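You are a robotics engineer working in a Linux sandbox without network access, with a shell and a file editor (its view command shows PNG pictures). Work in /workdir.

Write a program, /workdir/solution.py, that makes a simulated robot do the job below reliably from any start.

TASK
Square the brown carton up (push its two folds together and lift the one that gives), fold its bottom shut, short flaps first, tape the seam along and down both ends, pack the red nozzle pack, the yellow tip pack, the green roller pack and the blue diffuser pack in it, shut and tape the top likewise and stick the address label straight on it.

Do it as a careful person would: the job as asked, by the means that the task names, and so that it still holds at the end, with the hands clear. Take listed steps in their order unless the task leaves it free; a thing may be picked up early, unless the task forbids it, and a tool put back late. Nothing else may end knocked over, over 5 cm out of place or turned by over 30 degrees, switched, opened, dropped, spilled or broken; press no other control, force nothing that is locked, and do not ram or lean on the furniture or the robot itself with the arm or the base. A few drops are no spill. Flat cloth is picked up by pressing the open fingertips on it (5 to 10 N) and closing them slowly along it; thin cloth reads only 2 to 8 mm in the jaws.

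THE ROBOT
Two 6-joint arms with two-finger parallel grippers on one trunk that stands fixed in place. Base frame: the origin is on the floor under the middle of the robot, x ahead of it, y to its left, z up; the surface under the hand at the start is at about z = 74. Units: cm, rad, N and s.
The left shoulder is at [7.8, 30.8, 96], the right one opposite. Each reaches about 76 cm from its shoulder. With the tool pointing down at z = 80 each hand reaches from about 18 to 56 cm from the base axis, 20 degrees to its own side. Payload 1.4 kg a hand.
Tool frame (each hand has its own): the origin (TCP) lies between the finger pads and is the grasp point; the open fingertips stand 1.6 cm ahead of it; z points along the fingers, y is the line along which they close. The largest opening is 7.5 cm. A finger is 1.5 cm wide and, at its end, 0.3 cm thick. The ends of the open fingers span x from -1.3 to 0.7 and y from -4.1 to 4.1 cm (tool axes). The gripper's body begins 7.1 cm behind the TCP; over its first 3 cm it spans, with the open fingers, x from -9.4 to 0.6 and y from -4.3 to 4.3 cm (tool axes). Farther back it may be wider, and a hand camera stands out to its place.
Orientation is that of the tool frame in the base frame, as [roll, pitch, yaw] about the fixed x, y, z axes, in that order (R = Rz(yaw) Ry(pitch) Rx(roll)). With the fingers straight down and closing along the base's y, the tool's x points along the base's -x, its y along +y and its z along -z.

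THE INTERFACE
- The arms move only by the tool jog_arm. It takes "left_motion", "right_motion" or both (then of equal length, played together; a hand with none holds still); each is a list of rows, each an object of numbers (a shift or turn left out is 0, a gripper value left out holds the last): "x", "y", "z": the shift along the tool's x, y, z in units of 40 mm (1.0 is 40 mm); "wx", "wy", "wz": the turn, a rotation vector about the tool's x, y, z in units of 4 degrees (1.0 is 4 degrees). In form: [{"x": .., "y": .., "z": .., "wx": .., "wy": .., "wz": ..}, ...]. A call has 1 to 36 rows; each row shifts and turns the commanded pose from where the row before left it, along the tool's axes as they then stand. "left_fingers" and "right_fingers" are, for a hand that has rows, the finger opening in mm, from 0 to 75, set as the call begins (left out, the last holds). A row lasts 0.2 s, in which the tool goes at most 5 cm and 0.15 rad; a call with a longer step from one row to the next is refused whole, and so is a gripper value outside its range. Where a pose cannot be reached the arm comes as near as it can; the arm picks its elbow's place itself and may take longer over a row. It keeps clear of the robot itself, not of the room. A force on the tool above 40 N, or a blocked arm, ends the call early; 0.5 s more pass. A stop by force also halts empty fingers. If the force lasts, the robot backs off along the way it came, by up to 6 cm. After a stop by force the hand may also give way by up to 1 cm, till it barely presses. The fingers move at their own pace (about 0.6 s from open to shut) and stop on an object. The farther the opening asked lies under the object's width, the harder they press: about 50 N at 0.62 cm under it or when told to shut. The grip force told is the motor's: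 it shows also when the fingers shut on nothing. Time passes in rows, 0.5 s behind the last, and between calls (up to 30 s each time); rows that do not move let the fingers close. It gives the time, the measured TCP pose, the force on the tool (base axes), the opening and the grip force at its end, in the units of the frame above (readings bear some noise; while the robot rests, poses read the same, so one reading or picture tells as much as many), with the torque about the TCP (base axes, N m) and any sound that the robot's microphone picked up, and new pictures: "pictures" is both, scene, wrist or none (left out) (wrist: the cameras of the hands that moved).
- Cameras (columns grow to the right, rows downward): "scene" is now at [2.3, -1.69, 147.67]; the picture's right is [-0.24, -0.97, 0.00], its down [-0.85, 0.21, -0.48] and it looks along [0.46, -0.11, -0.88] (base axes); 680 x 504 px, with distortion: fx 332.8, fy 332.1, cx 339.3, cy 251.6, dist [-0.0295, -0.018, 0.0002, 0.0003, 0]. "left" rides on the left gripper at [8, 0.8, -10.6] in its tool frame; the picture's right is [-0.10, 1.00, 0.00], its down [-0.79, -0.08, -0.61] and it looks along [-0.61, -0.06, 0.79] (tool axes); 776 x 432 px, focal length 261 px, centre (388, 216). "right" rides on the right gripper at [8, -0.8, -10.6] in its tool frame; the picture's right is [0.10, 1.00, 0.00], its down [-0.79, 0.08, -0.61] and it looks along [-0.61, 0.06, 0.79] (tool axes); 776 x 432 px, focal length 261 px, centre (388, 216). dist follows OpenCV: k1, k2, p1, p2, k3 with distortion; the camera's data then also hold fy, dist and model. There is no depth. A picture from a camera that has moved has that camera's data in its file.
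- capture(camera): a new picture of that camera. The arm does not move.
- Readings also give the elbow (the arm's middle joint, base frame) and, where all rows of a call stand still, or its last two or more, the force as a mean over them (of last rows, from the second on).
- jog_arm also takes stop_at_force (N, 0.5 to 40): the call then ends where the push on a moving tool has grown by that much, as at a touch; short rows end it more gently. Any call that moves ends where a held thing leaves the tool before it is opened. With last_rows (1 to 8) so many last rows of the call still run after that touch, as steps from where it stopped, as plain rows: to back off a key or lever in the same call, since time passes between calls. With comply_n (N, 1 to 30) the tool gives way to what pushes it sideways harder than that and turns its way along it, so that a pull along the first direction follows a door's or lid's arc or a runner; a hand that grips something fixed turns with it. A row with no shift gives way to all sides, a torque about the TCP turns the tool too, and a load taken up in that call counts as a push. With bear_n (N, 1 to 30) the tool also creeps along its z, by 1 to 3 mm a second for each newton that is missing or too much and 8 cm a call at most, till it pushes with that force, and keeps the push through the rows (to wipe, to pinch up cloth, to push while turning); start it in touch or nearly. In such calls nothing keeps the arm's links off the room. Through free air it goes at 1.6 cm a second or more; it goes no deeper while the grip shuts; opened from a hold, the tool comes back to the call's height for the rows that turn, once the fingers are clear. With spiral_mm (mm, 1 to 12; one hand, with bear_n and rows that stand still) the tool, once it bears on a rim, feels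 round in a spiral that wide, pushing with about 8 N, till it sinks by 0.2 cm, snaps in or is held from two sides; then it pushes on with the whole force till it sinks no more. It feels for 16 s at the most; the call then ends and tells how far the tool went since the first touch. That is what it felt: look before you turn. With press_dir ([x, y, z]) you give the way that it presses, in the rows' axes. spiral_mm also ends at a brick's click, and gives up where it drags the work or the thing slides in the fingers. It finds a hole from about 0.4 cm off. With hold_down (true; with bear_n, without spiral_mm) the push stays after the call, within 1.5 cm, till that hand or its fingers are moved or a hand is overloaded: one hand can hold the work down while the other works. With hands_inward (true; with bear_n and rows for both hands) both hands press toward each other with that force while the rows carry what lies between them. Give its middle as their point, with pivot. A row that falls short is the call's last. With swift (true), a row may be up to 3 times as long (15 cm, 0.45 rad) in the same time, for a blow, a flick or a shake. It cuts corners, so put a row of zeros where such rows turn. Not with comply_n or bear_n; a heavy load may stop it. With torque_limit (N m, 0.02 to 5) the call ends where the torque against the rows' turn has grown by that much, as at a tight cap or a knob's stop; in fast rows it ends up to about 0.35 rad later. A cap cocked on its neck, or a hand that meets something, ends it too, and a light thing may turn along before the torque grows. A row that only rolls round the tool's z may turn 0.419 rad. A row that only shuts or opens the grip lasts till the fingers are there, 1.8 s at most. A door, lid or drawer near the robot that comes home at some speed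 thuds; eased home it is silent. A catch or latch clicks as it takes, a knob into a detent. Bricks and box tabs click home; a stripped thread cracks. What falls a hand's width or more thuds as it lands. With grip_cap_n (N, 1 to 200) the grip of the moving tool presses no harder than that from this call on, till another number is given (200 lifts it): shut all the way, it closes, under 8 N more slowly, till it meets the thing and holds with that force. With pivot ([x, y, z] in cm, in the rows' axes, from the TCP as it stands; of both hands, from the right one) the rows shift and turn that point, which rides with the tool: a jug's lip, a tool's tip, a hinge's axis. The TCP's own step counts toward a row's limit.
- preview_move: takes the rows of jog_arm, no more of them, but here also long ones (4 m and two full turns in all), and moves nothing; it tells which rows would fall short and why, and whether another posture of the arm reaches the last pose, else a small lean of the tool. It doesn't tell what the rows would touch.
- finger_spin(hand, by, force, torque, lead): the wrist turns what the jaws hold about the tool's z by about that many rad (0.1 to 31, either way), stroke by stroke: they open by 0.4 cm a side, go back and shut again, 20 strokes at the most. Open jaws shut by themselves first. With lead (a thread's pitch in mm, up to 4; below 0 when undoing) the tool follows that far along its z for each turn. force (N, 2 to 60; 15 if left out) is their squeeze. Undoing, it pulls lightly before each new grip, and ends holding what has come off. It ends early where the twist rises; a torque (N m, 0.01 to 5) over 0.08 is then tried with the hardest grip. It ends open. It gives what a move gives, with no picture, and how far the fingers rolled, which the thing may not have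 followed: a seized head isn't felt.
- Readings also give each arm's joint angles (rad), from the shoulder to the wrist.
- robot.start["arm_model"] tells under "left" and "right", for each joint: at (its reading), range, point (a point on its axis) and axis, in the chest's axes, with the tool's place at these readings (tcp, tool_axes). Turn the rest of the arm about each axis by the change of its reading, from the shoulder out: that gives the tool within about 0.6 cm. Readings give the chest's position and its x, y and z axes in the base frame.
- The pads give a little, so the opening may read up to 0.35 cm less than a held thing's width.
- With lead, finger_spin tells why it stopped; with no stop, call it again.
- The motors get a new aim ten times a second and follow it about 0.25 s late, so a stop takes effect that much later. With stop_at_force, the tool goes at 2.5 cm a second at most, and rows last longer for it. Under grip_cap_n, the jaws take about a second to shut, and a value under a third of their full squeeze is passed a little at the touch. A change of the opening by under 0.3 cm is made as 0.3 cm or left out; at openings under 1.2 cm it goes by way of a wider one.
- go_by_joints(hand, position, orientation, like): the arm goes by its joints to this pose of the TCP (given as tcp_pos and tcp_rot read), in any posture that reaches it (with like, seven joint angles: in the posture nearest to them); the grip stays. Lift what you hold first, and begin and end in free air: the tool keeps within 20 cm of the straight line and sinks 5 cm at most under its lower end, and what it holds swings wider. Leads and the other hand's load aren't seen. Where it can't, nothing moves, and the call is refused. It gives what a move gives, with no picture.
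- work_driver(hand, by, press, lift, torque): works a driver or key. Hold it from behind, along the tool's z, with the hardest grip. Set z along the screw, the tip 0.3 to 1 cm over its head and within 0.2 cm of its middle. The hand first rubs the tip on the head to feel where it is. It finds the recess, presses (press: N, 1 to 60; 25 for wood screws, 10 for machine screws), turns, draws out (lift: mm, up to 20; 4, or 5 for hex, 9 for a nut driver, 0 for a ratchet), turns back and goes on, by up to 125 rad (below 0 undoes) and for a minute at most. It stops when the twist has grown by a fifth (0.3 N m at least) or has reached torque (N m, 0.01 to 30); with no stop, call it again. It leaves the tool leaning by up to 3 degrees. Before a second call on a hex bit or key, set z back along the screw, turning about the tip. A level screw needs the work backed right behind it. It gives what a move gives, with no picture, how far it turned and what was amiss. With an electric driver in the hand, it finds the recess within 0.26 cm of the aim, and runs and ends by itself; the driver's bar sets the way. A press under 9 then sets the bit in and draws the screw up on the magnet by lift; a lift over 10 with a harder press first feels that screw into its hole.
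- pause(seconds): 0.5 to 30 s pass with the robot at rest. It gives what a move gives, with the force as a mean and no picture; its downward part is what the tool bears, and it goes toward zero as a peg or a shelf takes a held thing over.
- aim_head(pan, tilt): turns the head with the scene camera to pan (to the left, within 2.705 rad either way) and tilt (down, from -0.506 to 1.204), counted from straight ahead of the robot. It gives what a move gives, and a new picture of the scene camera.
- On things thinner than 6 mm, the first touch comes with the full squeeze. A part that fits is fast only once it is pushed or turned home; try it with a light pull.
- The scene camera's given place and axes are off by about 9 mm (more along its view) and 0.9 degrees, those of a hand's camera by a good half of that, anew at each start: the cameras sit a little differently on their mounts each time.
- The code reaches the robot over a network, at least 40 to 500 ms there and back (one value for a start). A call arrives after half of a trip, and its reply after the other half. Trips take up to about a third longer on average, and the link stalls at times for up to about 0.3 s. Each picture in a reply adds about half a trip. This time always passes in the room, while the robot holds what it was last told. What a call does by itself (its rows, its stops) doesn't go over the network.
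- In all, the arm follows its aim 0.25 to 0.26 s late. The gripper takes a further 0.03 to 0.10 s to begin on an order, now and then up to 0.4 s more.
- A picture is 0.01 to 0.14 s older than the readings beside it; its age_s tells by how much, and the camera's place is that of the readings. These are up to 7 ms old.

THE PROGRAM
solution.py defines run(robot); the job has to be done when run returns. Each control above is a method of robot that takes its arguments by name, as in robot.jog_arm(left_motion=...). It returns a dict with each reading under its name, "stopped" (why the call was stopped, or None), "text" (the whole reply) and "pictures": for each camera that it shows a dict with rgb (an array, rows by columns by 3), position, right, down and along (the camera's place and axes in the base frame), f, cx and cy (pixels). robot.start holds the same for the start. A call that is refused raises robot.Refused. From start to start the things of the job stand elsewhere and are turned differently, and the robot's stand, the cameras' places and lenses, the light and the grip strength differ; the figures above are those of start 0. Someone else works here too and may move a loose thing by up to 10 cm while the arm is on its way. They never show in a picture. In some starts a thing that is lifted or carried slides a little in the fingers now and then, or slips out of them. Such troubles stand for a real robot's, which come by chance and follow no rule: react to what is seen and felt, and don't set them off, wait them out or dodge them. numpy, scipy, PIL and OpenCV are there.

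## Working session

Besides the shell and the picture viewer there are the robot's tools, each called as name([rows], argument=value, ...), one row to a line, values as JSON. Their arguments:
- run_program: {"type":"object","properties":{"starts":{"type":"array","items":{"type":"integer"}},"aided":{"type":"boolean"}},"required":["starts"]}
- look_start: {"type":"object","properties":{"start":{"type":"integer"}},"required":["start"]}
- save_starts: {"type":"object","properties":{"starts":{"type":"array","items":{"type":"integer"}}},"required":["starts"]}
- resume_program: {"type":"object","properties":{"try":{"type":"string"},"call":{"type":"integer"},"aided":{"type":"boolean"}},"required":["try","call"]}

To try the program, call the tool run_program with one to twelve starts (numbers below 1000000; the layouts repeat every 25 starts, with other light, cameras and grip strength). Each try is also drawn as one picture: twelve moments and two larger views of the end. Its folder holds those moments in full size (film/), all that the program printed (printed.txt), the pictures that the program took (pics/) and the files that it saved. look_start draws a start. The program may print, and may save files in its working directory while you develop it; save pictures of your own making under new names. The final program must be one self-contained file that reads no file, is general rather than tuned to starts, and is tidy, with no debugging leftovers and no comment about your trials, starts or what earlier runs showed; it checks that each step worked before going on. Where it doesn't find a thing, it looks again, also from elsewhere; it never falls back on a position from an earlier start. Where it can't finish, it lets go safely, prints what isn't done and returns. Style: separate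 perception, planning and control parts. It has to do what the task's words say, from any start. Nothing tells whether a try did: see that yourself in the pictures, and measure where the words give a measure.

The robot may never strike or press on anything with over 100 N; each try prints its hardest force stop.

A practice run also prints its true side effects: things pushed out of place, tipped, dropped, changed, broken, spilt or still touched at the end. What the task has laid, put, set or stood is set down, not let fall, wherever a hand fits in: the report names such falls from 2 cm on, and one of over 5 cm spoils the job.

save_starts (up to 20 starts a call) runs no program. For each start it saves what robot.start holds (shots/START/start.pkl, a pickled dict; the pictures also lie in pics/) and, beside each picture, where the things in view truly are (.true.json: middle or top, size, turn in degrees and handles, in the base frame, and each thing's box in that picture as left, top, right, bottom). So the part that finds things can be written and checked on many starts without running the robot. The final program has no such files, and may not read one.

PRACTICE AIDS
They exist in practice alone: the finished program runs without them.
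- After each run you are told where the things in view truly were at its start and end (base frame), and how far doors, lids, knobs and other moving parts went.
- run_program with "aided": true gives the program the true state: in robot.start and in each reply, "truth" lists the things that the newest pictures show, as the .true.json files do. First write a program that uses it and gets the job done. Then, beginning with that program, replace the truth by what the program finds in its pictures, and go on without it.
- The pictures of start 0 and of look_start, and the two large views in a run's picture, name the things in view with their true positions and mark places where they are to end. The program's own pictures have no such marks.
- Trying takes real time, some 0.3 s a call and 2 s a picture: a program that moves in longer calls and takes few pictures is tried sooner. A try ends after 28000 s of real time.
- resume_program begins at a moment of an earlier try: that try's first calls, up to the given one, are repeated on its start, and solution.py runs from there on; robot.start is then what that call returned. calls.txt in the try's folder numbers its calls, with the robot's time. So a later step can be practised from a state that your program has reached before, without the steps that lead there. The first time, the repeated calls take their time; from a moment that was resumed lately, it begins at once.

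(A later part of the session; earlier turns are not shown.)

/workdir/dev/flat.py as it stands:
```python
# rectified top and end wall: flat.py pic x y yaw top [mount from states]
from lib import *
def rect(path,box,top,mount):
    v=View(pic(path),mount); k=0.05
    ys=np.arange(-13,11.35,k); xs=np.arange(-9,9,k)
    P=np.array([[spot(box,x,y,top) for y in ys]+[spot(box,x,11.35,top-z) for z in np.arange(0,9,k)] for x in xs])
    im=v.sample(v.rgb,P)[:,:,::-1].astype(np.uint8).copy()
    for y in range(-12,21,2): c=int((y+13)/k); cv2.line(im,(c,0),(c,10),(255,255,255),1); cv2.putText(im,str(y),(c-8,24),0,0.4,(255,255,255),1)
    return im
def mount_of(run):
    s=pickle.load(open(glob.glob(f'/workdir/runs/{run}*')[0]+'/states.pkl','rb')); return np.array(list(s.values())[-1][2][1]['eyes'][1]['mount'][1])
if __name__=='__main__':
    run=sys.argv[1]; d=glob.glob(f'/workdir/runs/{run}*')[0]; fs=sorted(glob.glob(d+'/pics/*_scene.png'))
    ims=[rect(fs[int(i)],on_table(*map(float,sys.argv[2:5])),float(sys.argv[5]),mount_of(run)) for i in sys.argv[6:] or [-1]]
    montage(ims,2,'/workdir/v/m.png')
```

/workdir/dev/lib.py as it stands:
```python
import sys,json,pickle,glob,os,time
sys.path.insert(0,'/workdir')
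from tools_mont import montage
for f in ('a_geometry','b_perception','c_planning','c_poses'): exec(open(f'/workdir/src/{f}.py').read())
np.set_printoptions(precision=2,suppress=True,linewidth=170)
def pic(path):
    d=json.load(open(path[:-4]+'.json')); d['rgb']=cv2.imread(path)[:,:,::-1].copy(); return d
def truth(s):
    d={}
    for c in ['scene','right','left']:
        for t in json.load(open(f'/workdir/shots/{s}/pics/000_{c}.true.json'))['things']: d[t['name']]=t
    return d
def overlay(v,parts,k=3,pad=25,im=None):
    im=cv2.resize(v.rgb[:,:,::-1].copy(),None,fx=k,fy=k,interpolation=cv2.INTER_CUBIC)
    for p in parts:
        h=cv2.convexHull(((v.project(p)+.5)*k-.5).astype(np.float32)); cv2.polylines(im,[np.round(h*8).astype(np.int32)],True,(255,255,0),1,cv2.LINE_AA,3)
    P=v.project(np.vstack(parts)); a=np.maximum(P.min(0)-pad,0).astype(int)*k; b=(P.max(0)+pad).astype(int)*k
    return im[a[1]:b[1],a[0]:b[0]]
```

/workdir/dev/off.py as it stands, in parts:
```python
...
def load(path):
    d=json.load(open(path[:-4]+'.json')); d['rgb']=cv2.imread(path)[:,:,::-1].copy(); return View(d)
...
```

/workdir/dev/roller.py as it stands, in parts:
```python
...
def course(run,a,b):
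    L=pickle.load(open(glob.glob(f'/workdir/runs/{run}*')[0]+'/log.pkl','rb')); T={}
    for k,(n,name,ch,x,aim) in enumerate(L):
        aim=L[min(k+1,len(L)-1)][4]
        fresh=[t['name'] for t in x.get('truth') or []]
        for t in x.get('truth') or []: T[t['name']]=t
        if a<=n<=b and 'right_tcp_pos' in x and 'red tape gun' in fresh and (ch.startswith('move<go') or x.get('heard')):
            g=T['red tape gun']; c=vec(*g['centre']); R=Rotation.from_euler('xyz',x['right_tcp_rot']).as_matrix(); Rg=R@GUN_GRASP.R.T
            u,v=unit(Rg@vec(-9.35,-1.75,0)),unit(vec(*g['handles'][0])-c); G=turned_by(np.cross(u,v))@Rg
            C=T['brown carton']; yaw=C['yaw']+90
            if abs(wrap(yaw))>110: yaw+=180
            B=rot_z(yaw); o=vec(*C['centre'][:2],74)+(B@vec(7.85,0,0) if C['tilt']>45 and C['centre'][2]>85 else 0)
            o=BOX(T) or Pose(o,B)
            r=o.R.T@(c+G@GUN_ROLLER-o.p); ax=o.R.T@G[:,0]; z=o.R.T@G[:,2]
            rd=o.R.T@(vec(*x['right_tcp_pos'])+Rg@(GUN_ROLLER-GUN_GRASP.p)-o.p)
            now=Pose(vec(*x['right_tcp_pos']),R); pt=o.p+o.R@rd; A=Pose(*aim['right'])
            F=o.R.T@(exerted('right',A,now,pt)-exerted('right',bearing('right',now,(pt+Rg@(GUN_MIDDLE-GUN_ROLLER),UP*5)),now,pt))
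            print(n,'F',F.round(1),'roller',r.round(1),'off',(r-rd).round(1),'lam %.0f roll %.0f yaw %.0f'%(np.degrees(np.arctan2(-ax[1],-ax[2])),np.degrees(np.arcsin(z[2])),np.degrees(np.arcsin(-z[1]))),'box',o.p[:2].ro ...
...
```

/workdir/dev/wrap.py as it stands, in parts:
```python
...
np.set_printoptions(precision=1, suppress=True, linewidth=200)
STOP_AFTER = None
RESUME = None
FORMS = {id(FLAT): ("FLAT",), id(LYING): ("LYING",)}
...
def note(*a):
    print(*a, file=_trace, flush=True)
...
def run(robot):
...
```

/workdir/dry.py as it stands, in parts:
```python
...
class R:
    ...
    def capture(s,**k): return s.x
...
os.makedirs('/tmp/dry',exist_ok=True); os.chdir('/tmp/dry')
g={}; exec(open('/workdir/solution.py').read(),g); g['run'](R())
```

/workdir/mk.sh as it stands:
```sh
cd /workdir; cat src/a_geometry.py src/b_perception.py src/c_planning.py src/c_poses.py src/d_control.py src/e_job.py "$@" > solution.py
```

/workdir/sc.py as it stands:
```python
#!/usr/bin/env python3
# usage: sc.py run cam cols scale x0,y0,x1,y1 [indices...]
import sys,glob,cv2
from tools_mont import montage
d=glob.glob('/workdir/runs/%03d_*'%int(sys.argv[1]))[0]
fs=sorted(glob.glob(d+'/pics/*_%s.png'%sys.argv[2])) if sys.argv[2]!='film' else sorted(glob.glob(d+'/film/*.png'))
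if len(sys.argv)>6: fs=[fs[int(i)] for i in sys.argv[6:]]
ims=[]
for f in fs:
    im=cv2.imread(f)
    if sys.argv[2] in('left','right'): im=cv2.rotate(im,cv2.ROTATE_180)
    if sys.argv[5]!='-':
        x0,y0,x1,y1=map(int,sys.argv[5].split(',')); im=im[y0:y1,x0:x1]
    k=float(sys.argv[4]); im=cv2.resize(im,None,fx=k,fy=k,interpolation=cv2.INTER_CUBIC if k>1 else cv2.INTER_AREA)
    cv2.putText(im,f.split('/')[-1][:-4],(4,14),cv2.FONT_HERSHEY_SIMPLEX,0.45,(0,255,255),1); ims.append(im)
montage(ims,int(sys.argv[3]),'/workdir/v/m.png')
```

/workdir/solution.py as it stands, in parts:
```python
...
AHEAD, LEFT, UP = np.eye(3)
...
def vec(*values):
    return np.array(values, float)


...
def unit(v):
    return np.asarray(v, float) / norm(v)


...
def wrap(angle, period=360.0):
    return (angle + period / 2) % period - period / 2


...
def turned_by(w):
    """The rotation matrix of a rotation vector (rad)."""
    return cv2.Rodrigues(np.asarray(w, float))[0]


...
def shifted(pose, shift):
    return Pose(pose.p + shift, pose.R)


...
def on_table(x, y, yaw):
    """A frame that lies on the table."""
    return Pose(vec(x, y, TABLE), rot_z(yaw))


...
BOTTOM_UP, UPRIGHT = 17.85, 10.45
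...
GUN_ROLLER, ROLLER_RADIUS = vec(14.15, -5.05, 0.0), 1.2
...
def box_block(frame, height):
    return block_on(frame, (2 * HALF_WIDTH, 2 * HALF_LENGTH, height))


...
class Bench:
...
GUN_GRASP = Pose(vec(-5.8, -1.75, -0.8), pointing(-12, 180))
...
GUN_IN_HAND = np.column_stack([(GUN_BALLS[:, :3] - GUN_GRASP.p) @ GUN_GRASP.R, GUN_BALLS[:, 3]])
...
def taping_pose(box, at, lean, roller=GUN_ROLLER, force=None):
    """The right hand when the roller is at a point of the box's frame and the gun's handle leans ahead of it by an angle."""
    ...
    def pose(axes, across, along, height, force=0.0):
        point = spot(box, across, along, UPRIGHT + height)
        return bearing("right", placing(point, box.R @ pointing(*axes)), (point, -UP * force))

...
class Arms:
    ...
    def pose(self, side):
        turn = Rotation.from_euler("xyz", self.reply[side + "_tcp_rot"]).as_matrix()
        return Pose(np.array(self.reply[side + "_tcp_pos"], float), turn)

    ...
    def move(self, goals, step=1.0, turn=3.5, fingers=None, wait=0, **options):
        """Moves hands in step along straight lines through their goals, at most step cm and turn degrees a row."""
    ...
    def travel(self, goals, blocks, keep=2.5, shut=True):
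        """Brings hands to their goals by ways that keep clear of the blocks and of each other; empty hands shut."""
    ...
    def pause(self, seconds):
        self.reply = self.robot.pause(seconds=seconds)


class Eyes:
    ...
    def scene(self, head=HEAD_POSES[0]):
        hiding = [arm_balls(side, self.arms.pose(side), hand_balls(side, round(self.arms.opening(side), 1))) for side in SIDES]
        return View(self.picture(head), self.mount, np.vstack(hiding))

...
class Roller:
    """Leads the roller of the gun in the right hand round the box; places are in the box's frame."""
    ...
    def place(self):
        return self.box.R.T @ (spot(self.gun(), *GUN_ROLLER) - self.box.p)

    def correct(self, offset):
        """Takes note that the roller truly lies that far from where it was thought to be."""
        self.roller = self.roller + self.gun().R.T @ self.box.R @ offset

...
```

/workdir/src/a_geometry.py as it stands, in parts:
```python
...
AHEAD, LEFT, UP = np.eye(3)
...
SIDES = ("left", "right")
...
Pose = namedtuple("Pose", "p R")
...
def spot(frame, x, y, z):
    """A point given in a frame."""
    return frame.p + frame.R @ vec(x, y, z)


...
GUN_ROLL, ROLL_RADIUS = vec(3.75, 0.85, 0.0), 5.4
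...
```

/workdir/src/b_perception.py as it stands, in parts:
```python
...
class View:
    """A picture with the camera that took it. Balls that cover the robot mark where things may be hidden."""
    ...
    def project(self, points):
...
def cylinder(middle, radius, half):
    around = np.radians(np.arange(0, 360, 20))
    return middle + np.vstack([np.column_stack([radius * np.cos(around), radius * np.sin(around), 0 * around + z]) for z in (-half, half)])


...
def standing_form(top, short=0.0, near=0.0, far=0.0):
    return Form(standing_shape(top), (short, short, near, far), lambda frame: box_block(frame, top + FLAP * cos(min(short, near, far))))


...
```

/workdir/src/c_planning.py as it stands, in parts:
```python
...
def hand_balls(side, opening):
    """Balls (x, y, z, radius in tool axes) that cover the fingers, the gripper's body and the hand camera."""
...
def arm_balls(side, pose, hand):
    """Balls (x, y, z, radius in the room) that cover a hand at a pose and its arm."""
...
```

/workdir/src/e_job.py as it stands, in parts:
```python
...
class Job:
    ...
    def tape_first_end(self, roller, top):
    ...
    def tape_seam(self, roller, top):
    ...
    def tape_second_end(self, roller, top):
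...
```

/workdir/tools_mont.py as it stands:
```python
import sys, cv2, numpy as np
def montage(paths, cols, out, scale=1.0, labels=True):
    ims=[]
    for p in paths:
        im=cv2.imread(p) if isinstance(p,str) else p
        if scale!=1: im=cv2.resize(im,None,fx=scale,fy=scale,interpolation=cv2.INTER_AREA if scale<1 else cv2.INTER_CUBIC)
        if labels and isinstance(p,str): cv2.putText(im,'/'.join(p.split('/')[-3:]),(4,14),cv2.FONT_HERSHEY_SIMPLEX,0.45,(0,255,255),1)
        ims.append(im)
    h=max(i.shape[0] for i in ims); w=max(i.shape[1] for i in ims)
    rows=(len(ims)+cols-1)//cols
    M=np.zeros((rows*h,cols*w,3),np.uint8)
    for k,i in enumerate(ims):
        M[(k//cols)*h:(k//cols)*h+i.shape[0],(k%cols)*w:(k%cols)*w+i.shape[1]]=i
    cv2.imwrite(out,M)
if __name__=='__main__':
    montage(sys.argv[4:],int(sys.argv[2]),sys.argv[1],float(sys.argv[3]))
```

View /workdir/v/m.png

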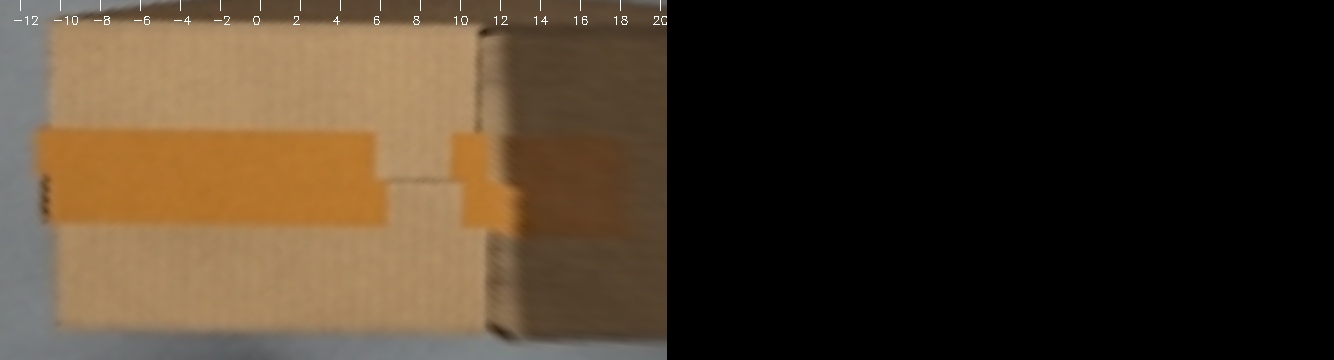

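```bash
cd /workdir; cat > mkdev.py <<'E'
#!/usr/bin/env python3
# mkdev.py [stop_after] [run step|cNN|nNN] [extras]
import sys,glob,pickle,base64,subprocess
subprocess.run(['sh','/workdir/mk.sh','dev/wrap.py']+sys.argv[4:])
t=open('/workdir/solution.py').read()
if len(sys.argv)>1 and sys.argv[1]!='-': t=t.replace('STOP_AFTER = None','STOP_AFTER = '+sys.argv[1])
if len(sys.argv)>3 and sys.argv[2]!='-':
    d=glob.glob(f'/workdir/runs/{sys.argv[2]}*')[0]; S=pickle.load(open(d+'/states.pkl','rb')); key=sys.argv[3]
    if key[0]=='n':
        n=int(key[1:]); L={e[0]:e for e in pickle.load(open(d+'/log.pkl','rb'))}
        s=list(max((s for s in S.values() if s[1]<=n),key=lambda s:s[1])); s[1]=n
        k=max(k for k in L if k<=n and 'left_tcp_pos' in L[k][3]); s[3]={a:b for a,b in L[k][3].items() if a!='truth'}
        aim=L[min(n+1,max(L))][4]
        s[2][1]['arms'][1]['aim']=('@dict',{h:('@nt','Pose',[('@np',v.tolist(),v.shape) for v in a]) for h,a in aim.items()})
        s[2][1]['eyes'][1]['head']=None
    else: s=S[int(key) if key.isdigit() else key]
    t=t.replace('RESUME = None','RESUME = '+repr(base64.b64encode(pickle.dumps(tuple(s),2)).decode())); print('resume',d,'call',s[1])
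open('/workdir/solution.py','w').write(t); compile(t,'solution.py','exec')
E
cat > dev/xt.py <<'E'
def true_roller(job, px, box):
    job.robot_capture = px.capture(camera="scene")
    g = px.T["gun"]; c = vec(*g["centre"]); Rg = job.arms.pose("right").R @ GUN_GRASP.R.T
    u, v = unit(Rg @ vec(-9.35, -1.75, 0)), unit(vec(*g["handles"][0]) - c); G = turned_by(np.cross(u, v)) @ Rg
    ax = box.R.T @ G[:, 0]
    return box.R.T @ (c + G @ GUN_ROLLER - box.p), np.degrees(np.arctan2(-ax[1], -ax[2]))
def true_roller_now(job, px, box):
    g = px.T["gun"]; c = vec(*g["centre"]); Rg = job.arms.pose("right").R @ GUN_GRASP.R.T
    u, v = unit(Rg @ vec(-9.35, -1.75, 0)), unit(vec(*g["handles"][0]) - c); G = turned_by(np.cross(u, v)) @ Rg
    ax = box.R.T @ G[:, 0]
    return box.R.T @ (c + G @ GUN_ROLLER - box.p), np.degrees(np.arctan2(-ax[1], -ax[2]))
E
cat > dev/x4.py <<'E'
def experiment(job, px):
    arms, bench = job.arms, job.bench
    box, top = on_table(44.35, -7.9, 57), BOTTOM_UP
    px.pause(seconds=0.5)
    true = lambda: true_roller_now(job, px, box)
    roller = Roller(arms, box); roller.correct(true()[0] - roller.place())
    def go(x, along, lean, force=6.0):
        goal = vec(x, along, top + ROLLER_RADIUS); arms.heard = ""
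        arms.move({"right": taping_pose(box, goal + roller.drift, lean, roller.roller, (0, -force))}, step=0.7, turn=4.0)
        roller.correct(true()[0] - roller.place())
        roller.drift[0] += 0.6 * (x - true()[0][0])
        note("XX", x, along, lean, force, *true(), arms.heard)
    for x, along in ((-0.8, -3), (-1.0, -2), (-1.2, -1), (-1.4, 0), (-1.6, 1), (-1.8, 2), (-2.0, 3), (-2.2, 4), (-2.2, 5), (-1.5, 6), (-0.8, 7), (0, 8), (0, 9), (0, 10)):
        go(x, along, 3 + (along + 3) * 2)
    arms.move({"right": shifted(arms.aim["right"], UP * 8)}); note("XX lift", arms.heard)
    arms.load["right"] = GUN_IN_HAND
    arms.travel({"right": taping_pose(box, (6, -16, top + 8), 0, force=(0, 0))}, [box_block(box, top)]); job.eyes.scene()
E
./mkdev.py - 075_start3 n152 dev/xt.py dev/x4.py
```

```text
resume /workdir/runs/075_start3 call 152
```

resume_program(try="075_start3", call=152, aided=true)

```text
start 3: the program ran to its end; ended at 456 s after 18 calls; force stops 0; side effects: pk gun is still touched; picture: runs/081_start3/film.png
truly, at the start (base frame, cm): brown carton middle [38.7, -19.5, 74.2], turned -80.0 degrees; red nozzle pack middle [55.0, -3.6, 75.5], turned 16.0 degrees; brown carton inside top [34.3, -20.3, 81.8], turned -80.0 degrees; yellow tip pack middle [34.5, -1.4, 75.4], turned 147.0 degrees; green roller pack middle [42.4, -2.2, 75.6], turned 8.0 degrees; blue diffuser pack middle [45.7, 17.2, 75.5], turned 76.0 degrees; address label middle [66.6, 5.0, 81.5], turned -67.0 degrees; brown carton left wall middle [38.0, -16.0, 74.8], turned to 2.0 degrees (shut 90.0, open 0.0); brown carton left bottom flap middle [29.7, -17.6, 74.8], turned to 0.0 degrees (shut 90.0, open 0.0); brown carton front bottom flap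 middle [29.9, -21.1, 74.2], turned to 0.0 degrees (shut 90.0, open 0.0); brown carton left top flap middle [46.4, -14.5, 74.8], turned to 0.0 degrees (shut 90.0, open 0.0); brown carton front top flap middle [47.4, -17.9, 74.2], turned to 0.0 degrees (shut 90.0, open 0.0); brown carton back wall middle [41.4, -34.2, 75.1], turned to 178.0 degrees (shut 90.0, open 0.0); brown carton back bottom flap middle [32.6, -35.8, 75.1], turned to 0.0 degrees (shut 90.0, open 0.0); brown carton back top flap middle [50.1, -32.6, 75.1], turned to 0.0 degrees (shut 90.0, open 0.0)
truly, at the end (base frame, cm): brown carton middle [40.0, -14.6, 86.6], turned -33.0 degrees; red nozzle pack middle [63.9, 27.3, 75.5], turned -44.0 degrees; brown carton inside top [44.2, -8.2, 91.1], turned -33.0 degrees; yellow tip pack middle [41.1, 30.0, 75.4], turned -179.0 degrees; green roller pack middle [51.0, 27.9, 75.6], turned 0.0 degrees; blue diffuser pack middle [45.6, 20.0, 75.5], turned 81.0 degrees; address label middle [66.7, 5.0, 81.5], turned -67.0 degrees; red tape gun middle [64.5, -14.9, 106.3], turned -141.0 degrees; brown carton back bottom flap middle [45.9, -4.6, 91.7], turned to 90.3 degrees (shut 90.0, open 0.0); brown carton front bottom flap middle [42.1, -11.4, 91.7], turned to 90.3 degrees (shut 90.0, open 0.0); brown carton left bottom flap middle [37.9, -3.8, 91.3], turned to 90.0 degrees (shut 90.0, open 0.0); label feeder middle [69.1, 6.0, 77.7], turned -67.0 degrees; brown carton back top flap middle [47.9, -1.5, 77.8], turned to 1.1 degrees (shut 90.0, open 0.0); brown carton left wall middle [34.7, -1.8, 86.6], turned to 92.3 degrees (shut 90.0, open 0.0); brown carton front top flap middle [40.0, -14.6, 77.8], turned to 0.0 degrees (shut 90.0, open 0.0); carton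 leaflet middle [89.5, -35.2, 87.3], turned -94.0 degrees
truly, parts that move: brown carton left wall turns from 90 (shut) to 0 (open) degrees: 2 at the start, 2 to 134.8 on the way, 92.3 at the end; brown carton left bottom flap turns from 90 (shut) to 0 (open) degrees: 0 at the start, 0 to 148.9 on the way, 90 at the end; brown carton front bottom flap turns from 90 (shut) to 0 (open) degrees: 0 at the start, -1.5 to 90.4 on the way, 90.3 at the end; brown carton left top flap turns from 90 (shut) to 0 (open) degrees: 0 at the start, 0 to 0 on the way, -0 at the end; brown carton front top flap turns from 90 (shut) to 0 (open) degrees: 0 at the start, -1.6 to 2.8 on the way, 0 at the end; brown carton back wall turns from 90 (shut) to 0 (open) degrees: 178 at the start, 45.2 to 178 on the way, 87.7 at the end; brown carton back bottom flap turns from 90 (shut) to 0 (open) degrees: 0 at the start, -1.5 to 90.3 on the way, 90.3 at the end; brown carton back top flap turns from 90 (shut) to 0 (open) degrees: 0 at the start, -1.1 to 3.8 on the way, 1.1 at the end
DONE | 456 s, 170 calls, 1 pics | []
```

```bash
cd /workdir; grep XX runs/081*/trace.txt; cd dev; python3 flat.py 081 44.3 -8 57.3 17.85
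```

```text
XX -0.8 -3 3 6.0 [-0.5 -3.6 19.1] 5.925053190912573 rip
XX -1.0 -2 5 6.0 [-0.6 -2.6 19.1] 7.876326454594966 
XX -1.2 -1 7 6.0 [-1.4 -1.3 19.1] 9.644799634505283 rip
XX -1.4 0 9 6.0 [-1.4 -0.7 19.1] 12.592790674131038 
XX -1.6 1 11 6.0 [-1.8  0.5 19.2] 14.61540420391595 
XX -1.8 2 13 6.0 [-1.7  1.7 19.2] 16.389405735806882 
XX -2.0 3 15 6.0 [-2.1  2.5 19.1] 18.59666855951093 
XX -2.2 4 17 6.0 [-2.4  3.6 19.1] 20.638759097335843 
XX -2.2 5 19 6.0 [-2.   4.4 19.1] 23.193990884068395 
XX -1.5 6 21 6.0 [-1.6  5.5 19.1] 25.33367112229783 
XX -0.8 7 23 6.0 [-0.8  6.5 19.2] 28.15394634494736 snap, rip
XX 0 8 25 6.0 [-0.4  7.7 19.2] 30.592594789137507 rip
XX 0 9 27 6.0 [-0.1  8.9 19.2] 32.029335588089815 
XX 0 10 29 6.0 [ 0.1  9.8 19.1] 33.80055094860572 rip
XX lift rip
```

View /workdir/v/m.png

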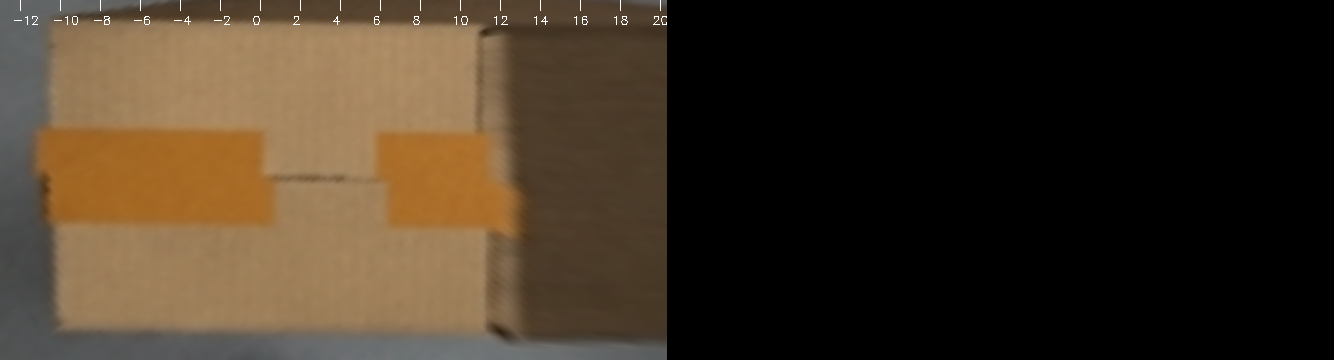

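```bash
cd /workdir; tail -5 runs/081*/trace.txt | cut -c1-200; cat > dev/x4.py <<'E'
def experiment(job, px):
    arms, bench = job.arms, job.bench
    box, top = on_table(44.35, -7.9, 57), BOTTOM_UP
    px.pause(seconds=0.5)
    true = lambda: true_roller_now(job, px, box)
    arms.load["right"] = GUN_IN_HAND
    bench.carton, bench.form, bench.gun = box, standing_form(top, 90., 90., 90.), None
    roller = Roller(arms, box); roller.correct(true()[0] - roller.place())
    go = roller.go
    def _go(*a, **k):
        go(*a, **k); roller.correct(AHEAD * (true()[0] - roller.place())[0]); job.eyes.scene(); note("XX", a, *true())
    roller.go = _go
    job.tape_first_end(roller, top); job.tape_seam(roller, top); job.tape_second_end(roller, top)
E
./mkdev.py - 075_start3 n136 dev/xt.py dev/x4.py
```

```text
#168 451 move<experiment R[29.4 4.4 115.6] F[0 0 -5] g2.2 | gun=[32.6 0.5 111.3],-54,t77
XX lift rip
#169 455 move<travel<experiment R[64. -13. 113.1] F[0 0 -4] g2.2 HEARD snap | gun=[64.5 -14.9 106.2],-142,t79 | label feeder=[69.1 6. 77.7],-67,t0
#170 456 picture<scene<experiment PIC
DONE
resume /workdir/runs/075_start3 call 136
```

resume_program(try="075_start3", call=136, aided=true)

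```text
start 3: the program ran to its end; ended at 483 s after 62 calls; force stops 0; side effects: pk carton back bottom is still touched; pk gun is still touched; picture: runs/082_start3/film.png
truly, at the start (base frame, cm): brown carton middle [38.7, -19.5, 74.2], turned -80.0 degrees; red nozzle pack middle [55.0, -3.6, 75.5], turned 16.0 degrees; brown carton inside top [34.3, -20.3, 81.8], turned -80.0 degrees; yellow tip pack middle [34.5, -1.4, 75.4], turned 147.0 degrees; green roller pack middle [42.4, -2.2, 75.6], turned 8.0 degrees; blue diffuser pack middle [45.7, 17.2, 75.5], turned 76.0 degrees; address label middle [66.6, 5.0, 81.5], turned -67.0 degrees; brown carton left wall middle [38.0, -16.0, 74.8], turned to 2.0 degrees (shut 90.0, open 0.0); brown carton left bottom flap middle [29.7, -17.6, 74.8], turned to 0.0 degrees (shut 90.0, open 0.0); brown carton front bottom flap middle [29.9, -21.1, 74.2], turned to 0.0 degrees (shut 90.0, open 0.0); brown carton left top flap middle [46.4, -14.5, 74.8], turned to 0.0 degrees (shut 90.0, open 0.0); brown carton front top flap middle [47.4, -17.9, 74.2], turned to 0.0 degrees (shut 90.0, open 0.0); brown carton back wall middle [41.4, -34.2, 75.1], turned to 178.0 degrees (shut 90.0, open 0.0); brown carton back bottom flap middle [32.6, -35.8, 75.1], turned to 0.0 degrees (shut 90.0, open 0.0); brown carton back top flap middle [50.1, -32.6, 75.1], turned to 0.0 degrees (shut 90.0, open 0.0)
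truly, at the end (base frame, cm): brown carton middle [40.0, -14.6, 86.6], turned -33.0 degrees; red nozzle pack middle [63.9, 27.3, 75.5], turned -44.0 degrees; brown carton inside top [44.3, -8.2, 91.1], turned -33.0 degrees; yellow tip pack middle [41.1, 30.0, 75.4], turned -179.0 degrees; green roller pack middle [51.0, 27.9, 75.6], turned 0.0 degrees; blue diffuser pack middle [45.6, 20.0, 75.5], turned 81.0 degrees; address label middle [66.7, 5.0, 81.5], turned -67.0 degrees; brown carton back bottom flap middle [45.9, -4.6, 91.7], turned to 90.3 degrees (shut 90.0, open 0.0); red tape gun middle [27.0, 4.1, 100.4], turned -40.0 degrees; brown carton front bottom flap middle [42.1, -11.4, 91.7], turned to 90.1 degrees (shut 90.0, open 0.0); brown carton left bottom flap middle [38.0, -3.8, 91.3], turned to 90.4 degrees (shut 90.0, open 0.0); brown carton back top flap middle [47.9, -1.5, 77.8], turned to 1.0 degrees (shut 90.0, open 0.0); brown carton left wall middle [34.7, -1.8, 86.6], turned to 92.3 degrees (shut 90.0, open 0.0); brown carton front top flap middle [40.0, -14.6, 77.8], turned to 0.1 degrees (shut 90.0, open 0.0); brown carton left top flap middle [34.7, -1.8, 78.2], turned to -0.0 degrees (shut 90.0, open 0.0); label feeder middle [69.1, 6.0, 77.7], turned -67.0 degrees
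truly, parts that move: brown carton left wall turns from 90 (shut) to 0 (open) degrees: 2 at the start, 2 to 134.8 on the way, 92.3 at the end; brown carton left bottom flap turns from 90 (shut) to 0 (open) degrees: 0 at the start, 0 to 148.9 on the way, 90.4 at the end; brown carton front bottom flap turns from 90 (shut) to 0 (open) degrees: 0 at the start, -1.5 to 90.4 on the way, 90.1 at the end; brown carton left top flap turns from 90 (shut) to 0 (open) degrees: 0 at the start, 0 to 0 on the way, -0 at the end; brown carton front top flap turns from 90 (shut) to 0 (open) degrees: 0 at the start, -1.6 to 2.8 on the way, 0.1 at the end; brown carton back wall turns from 90 (shut) to 0 (open) degrees: 178 at the start, 45.2 to 178 on the way, 87.7 at the end; brown carton back bottom flap turns from 90 (shut) to 0 (open) degrees: 0 at the start, -1.5 to 90.3 on the way, 90.3 at the end; brown carton back top flap turns from 90 (shut) to 0 (open) degrees: 0 at the start, -1.1 to 3.8 on the way, 1 at the end
DONE | 482 s, 198 calls, 28 pics | []
```

```bash
cd /workdir; grep "XX\|HEARD.*snap" runs/082*/trace.txt | cut -c1-120; ./sc.py 82 scene 5 1.2 240,70,480,330 -29 -27 -24 -21 -19 -17 -16 -15 -14 -13 -12 -11 -10 -9 -8 -7 -6 -4 -2 -1
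```

```text
XX (-14.549999999999999, 12.850000000000001, -10) [ -0.2 -15.   12.8] -8.193316321308297
XX (-14.549999999999999, 12.850000000000001, -10) [  0.  -14.8  12.9] -8.168120073113332
XX (-12.549999999999999, 12.850000000000001, -10, (5.0, 0.0)) [ -0.1 -12.3  12.9] -9.02531712662808
XX (-12.549999999999999, 12.850000000000001, -10, (5.0, 0.0)) [  0.  -12.3  12.9] -7.683694511546999
XX (-12.549999999999999, 15.150000000000002, -10, (4.0, 0.0)) [  0.  -12.3  14.9] -7.3647207440381495
XX (-12.549999999999999, 17.150000000000002, -10, (4.0, 0.0)) [  0.1 -12.4  16.8] -6.856199860427253
XX (-12.549999999999999, np.float64(17.85), -10, (3.5, 0.0)) [  0.2 -12.1  18. ] -7.175118446908976
XX (-12.549999999999999, np.float64(18.25), -10, (3.5, 0.0)) [  0.4 -10.7  19. ] -9.157811708880375
XX (-10.0, 19.05, -10, (0.0, -6.0)) [-0.2 -8.6 19.2] -9.022297916560555
XX (-8.0, 19.05, -7, (0.0, -6.0)) [-0.4 -7.9 19.2] -3.80340520995882
XX (-6.0, 19.05, -4, (0.0, -6.0)) [-0.1 -6.  19.2] -0.7267874433714434
XX (-4.0, 19.05, 0, (0.0, -6.0)) [ 0.1 -3.9 19.1] 3.3557611818293935
XX (-2.0, 19.05, 7, (0.0, -6.0)) [-0.3 -1.7 19.1] 9.942053404299925
XX (0.0, 19.05, 15, (0.0, -6.0)) [ 0.   0.2 19.1] 18.89558002715474
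XX (2.0, 19.05, 25, (0.0, -6.0)) [ 0.   1.8 19.2] 29.9610136806092
XX (4.0, 19.05, 35, (0.0, -6.0)) [-0.1  4.4 19.1] 39.75234103984725
XX (6.0, 19.05, 44, (0.0, -6.0)) [-0.3  6.3 19. ] 48.88970810997319
XX (7.5, 19.05, 52, (0.0, -6.0)) [ 0.3  7.7 19.1] 57.609169230317626
XX (9.3, 19.05, 52, (0.0, -6.0)) [-0.1  9.4 19. ] 57.80073833140456
XX (11.0, 19.05, 52, (0.0, -6.0)) [-0.4 10.9 19.2] 58.84087193511567
XX (np.float64(12.0), 19.05, 52, (0.0, -5.0)) [ 0.1 13.3 16.7] 55.61004748445848
XX (np.float64(12.813199932533747), 15.250000000000002, 52, (-1.0, 0.0)) [ 0.5 12.9 15.5] 58.54986237793047
XX (12.549999999999999, 14.850000000000001, 52, (-5.0, 0.0)) [ 0.4 12.9 15.3] 59.00654792586086
XX (12.549999999999999, 13.05, 52, (-5.0, 0.0)) [ 0.2 12.8 13.5] 58.896674574399505
XX (12.549999999999999, 11.350000000000001, 52, (-5.0, 0.0)) [ 0.  12.9 11.7] 58.33381678258124
XX (12.549999999999999, 11.350000000000001, 42, (-4.0, 0.0)) [ 0.1 12.9 11.3] 47.74590020694507
#195 479 move<go<_go<tape_second_end R[25.8 6.2 103.4] F[-4 2 -5] g2.2 HEARD snap | gun=[29.6 2.8 99.6],-38,t86
XX (12.549999999999999, 11.350000000000001, 34, (-4.0, 0.0)) [ 0.2 12.9 11.6] 40.327391509084585
XX (16.049999999999997, 12.350000000000001, 34) [-0.2 16.  12.3] 39.6736172810406Traceback (most recent call last):
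  File "/workdir/./sc.py", line 7, in <module>
    if len(sys.argv)>6: fs=[fs[int(i)] for i in sys.argv[6:]]
                            ~~^^^^^^^^
IndexError: list index out of range
```

View /workdir/v/m.png

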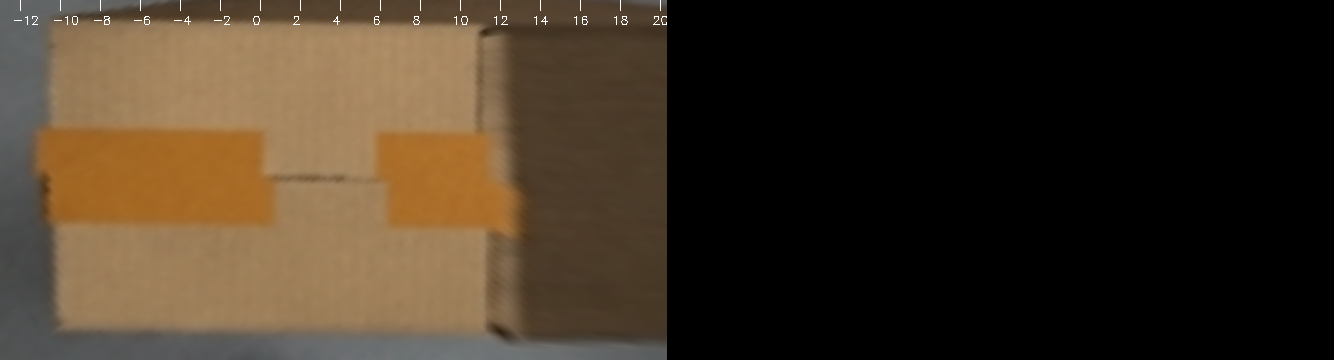

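```bash
cd /workdir; ls runs/082*/pics/*scene.png | wc -l; ./sc.py 82 scene 5 1.25 240,100,460,340 1 5 8 9 11 12 13 14 15 16 17 19 22 24 27
```

```text
28
```

View /workdir/v/m.png

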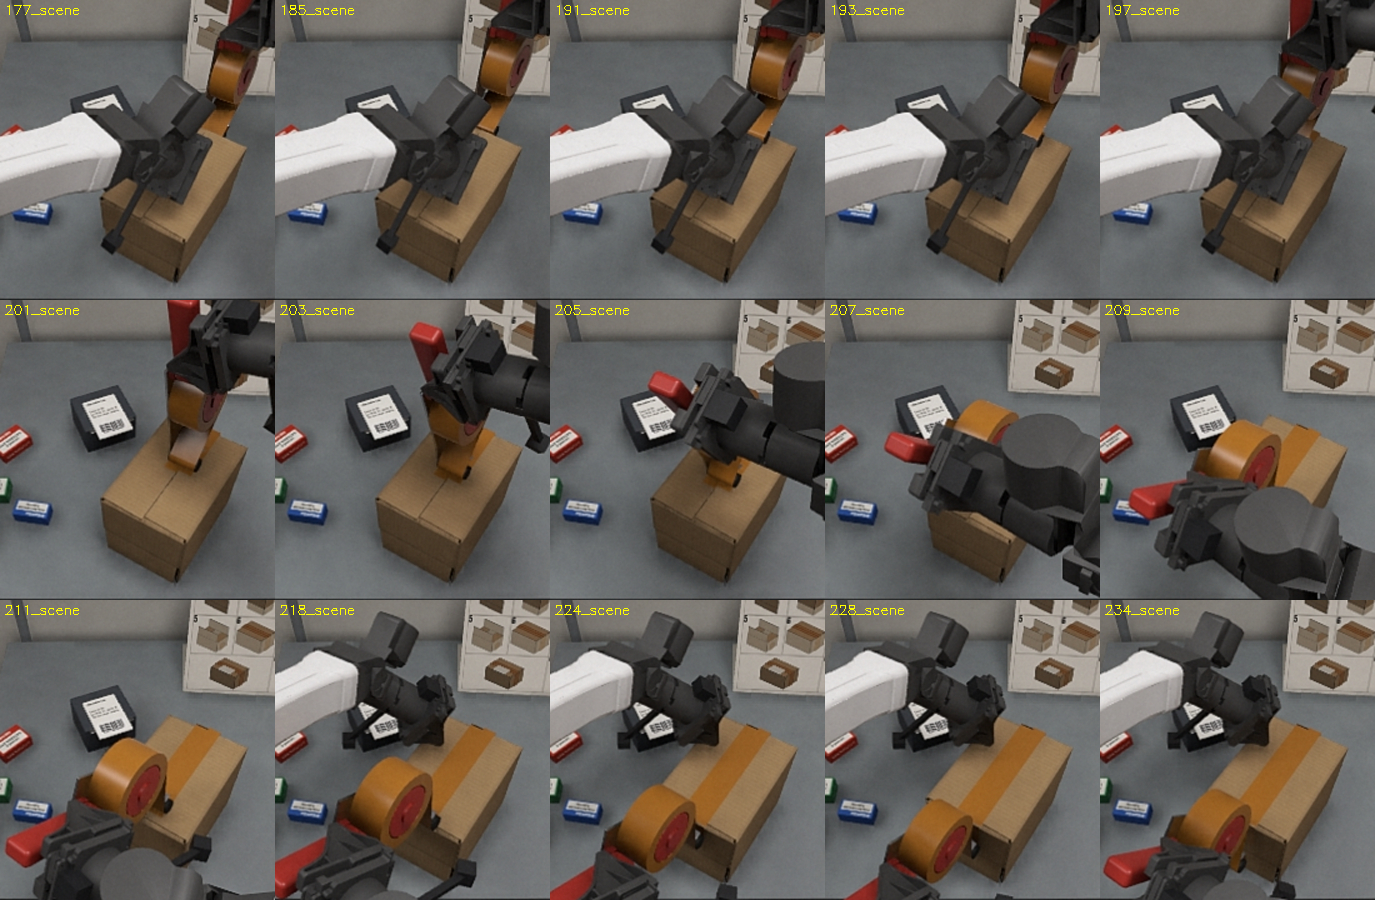

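```bash
cd /workdir/dev; cat > t_roller.py <<'E'
from lib import *
from flat import mount_of
def frames(run):
    d=glob.glob(f'/workdir/runs/{run}*')[0]; L=pickle.load(open(d+'/log.pkl','rb')); fs=sorted(glob.glob(d+'/pics/*_scene.png')); T={}; last=None; k=0
    caps=[e for e in L if e[1] in('capture','aim_head') and 'hand<' not in e[2]]; fs=fs[-len(caps):]
    for n,name,ch,x,aim in L:
        for t in x.get('truth') or []: T[t['name']]=t
        if 'right_tcp_pos' in x: last=x
        if name in('capture','aim_head') and 'hand<' not in ch:
            yield n,ch,fs[k],last,dict(T); k+=1
def poses(x): return {s:Pose(vec(*x[s+'_tcp_pos']),Rotation.from_euler('xyz',x[s+'_tcp_rot']).as_matrix()) for s in SIDES}
def view_of(f,x,m): 
    P=poses(x); return View(pic(f),m,np.vstack([arm_balls(s,P[s],hand_balls(s,round(x[s+'_finger_gap'],1))) for s in SIDES]))
def guns(x,T):
    p,R=poses(x)['right']; Rg=R@GUN_GRASP.R.T; read=Pose(p-Rg@GUN_GRASP.p,Rg); g=T['red tape gun']; c=vec(*g['centre'])
    u,v=unit(Rg@vec(-9.35,-1.75,0)),unit(vec(*g['handles'][0])-c); return read,Pose(c,turned_by(np.cross(u,v))@Rg)
if __name__=='__main__':
    m=mount_of('082'); ims=[]
    for i,(n,ch,f,x,T) in enumerate(frames('082')):
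        if i not in (1,12,13,14,17,19): continue
        v=view_of(f,x,m); read,true=guns(x,T)
        parts=[true.p+p@true.R.T for p in (cylinder(GUN_ROLLER,1.2,2.4),cylinder(GUN_ROLL,5.4,2.4))]
        c=v.project(spot(true,*GUN_ROLLER)).astype(int); k=6
        im=cv2.resize(v.rgb[:,:,::-1].copy(),None,fx=k,fy=k,interpolation=cv2.INTER_CUBIC)
        for p in parts:
            h=cv2.convexHull(((v.project(p)+.5)*k-.5).astype(np.float32)); cv2.polylines(im,[np.round(h*8).astype(np.int32)],True,(255,255,0),1,cv2.LINE_AA,3)
        ims.append(im[(c[1]-45)*k:(c[1]+25)*k,(c[0]-40)*k:(c[0]+30)*k])
    montage(ims,3,'/workdir/v/m.png')
E
python3 t_roller.py
```

```text
(no output)
```

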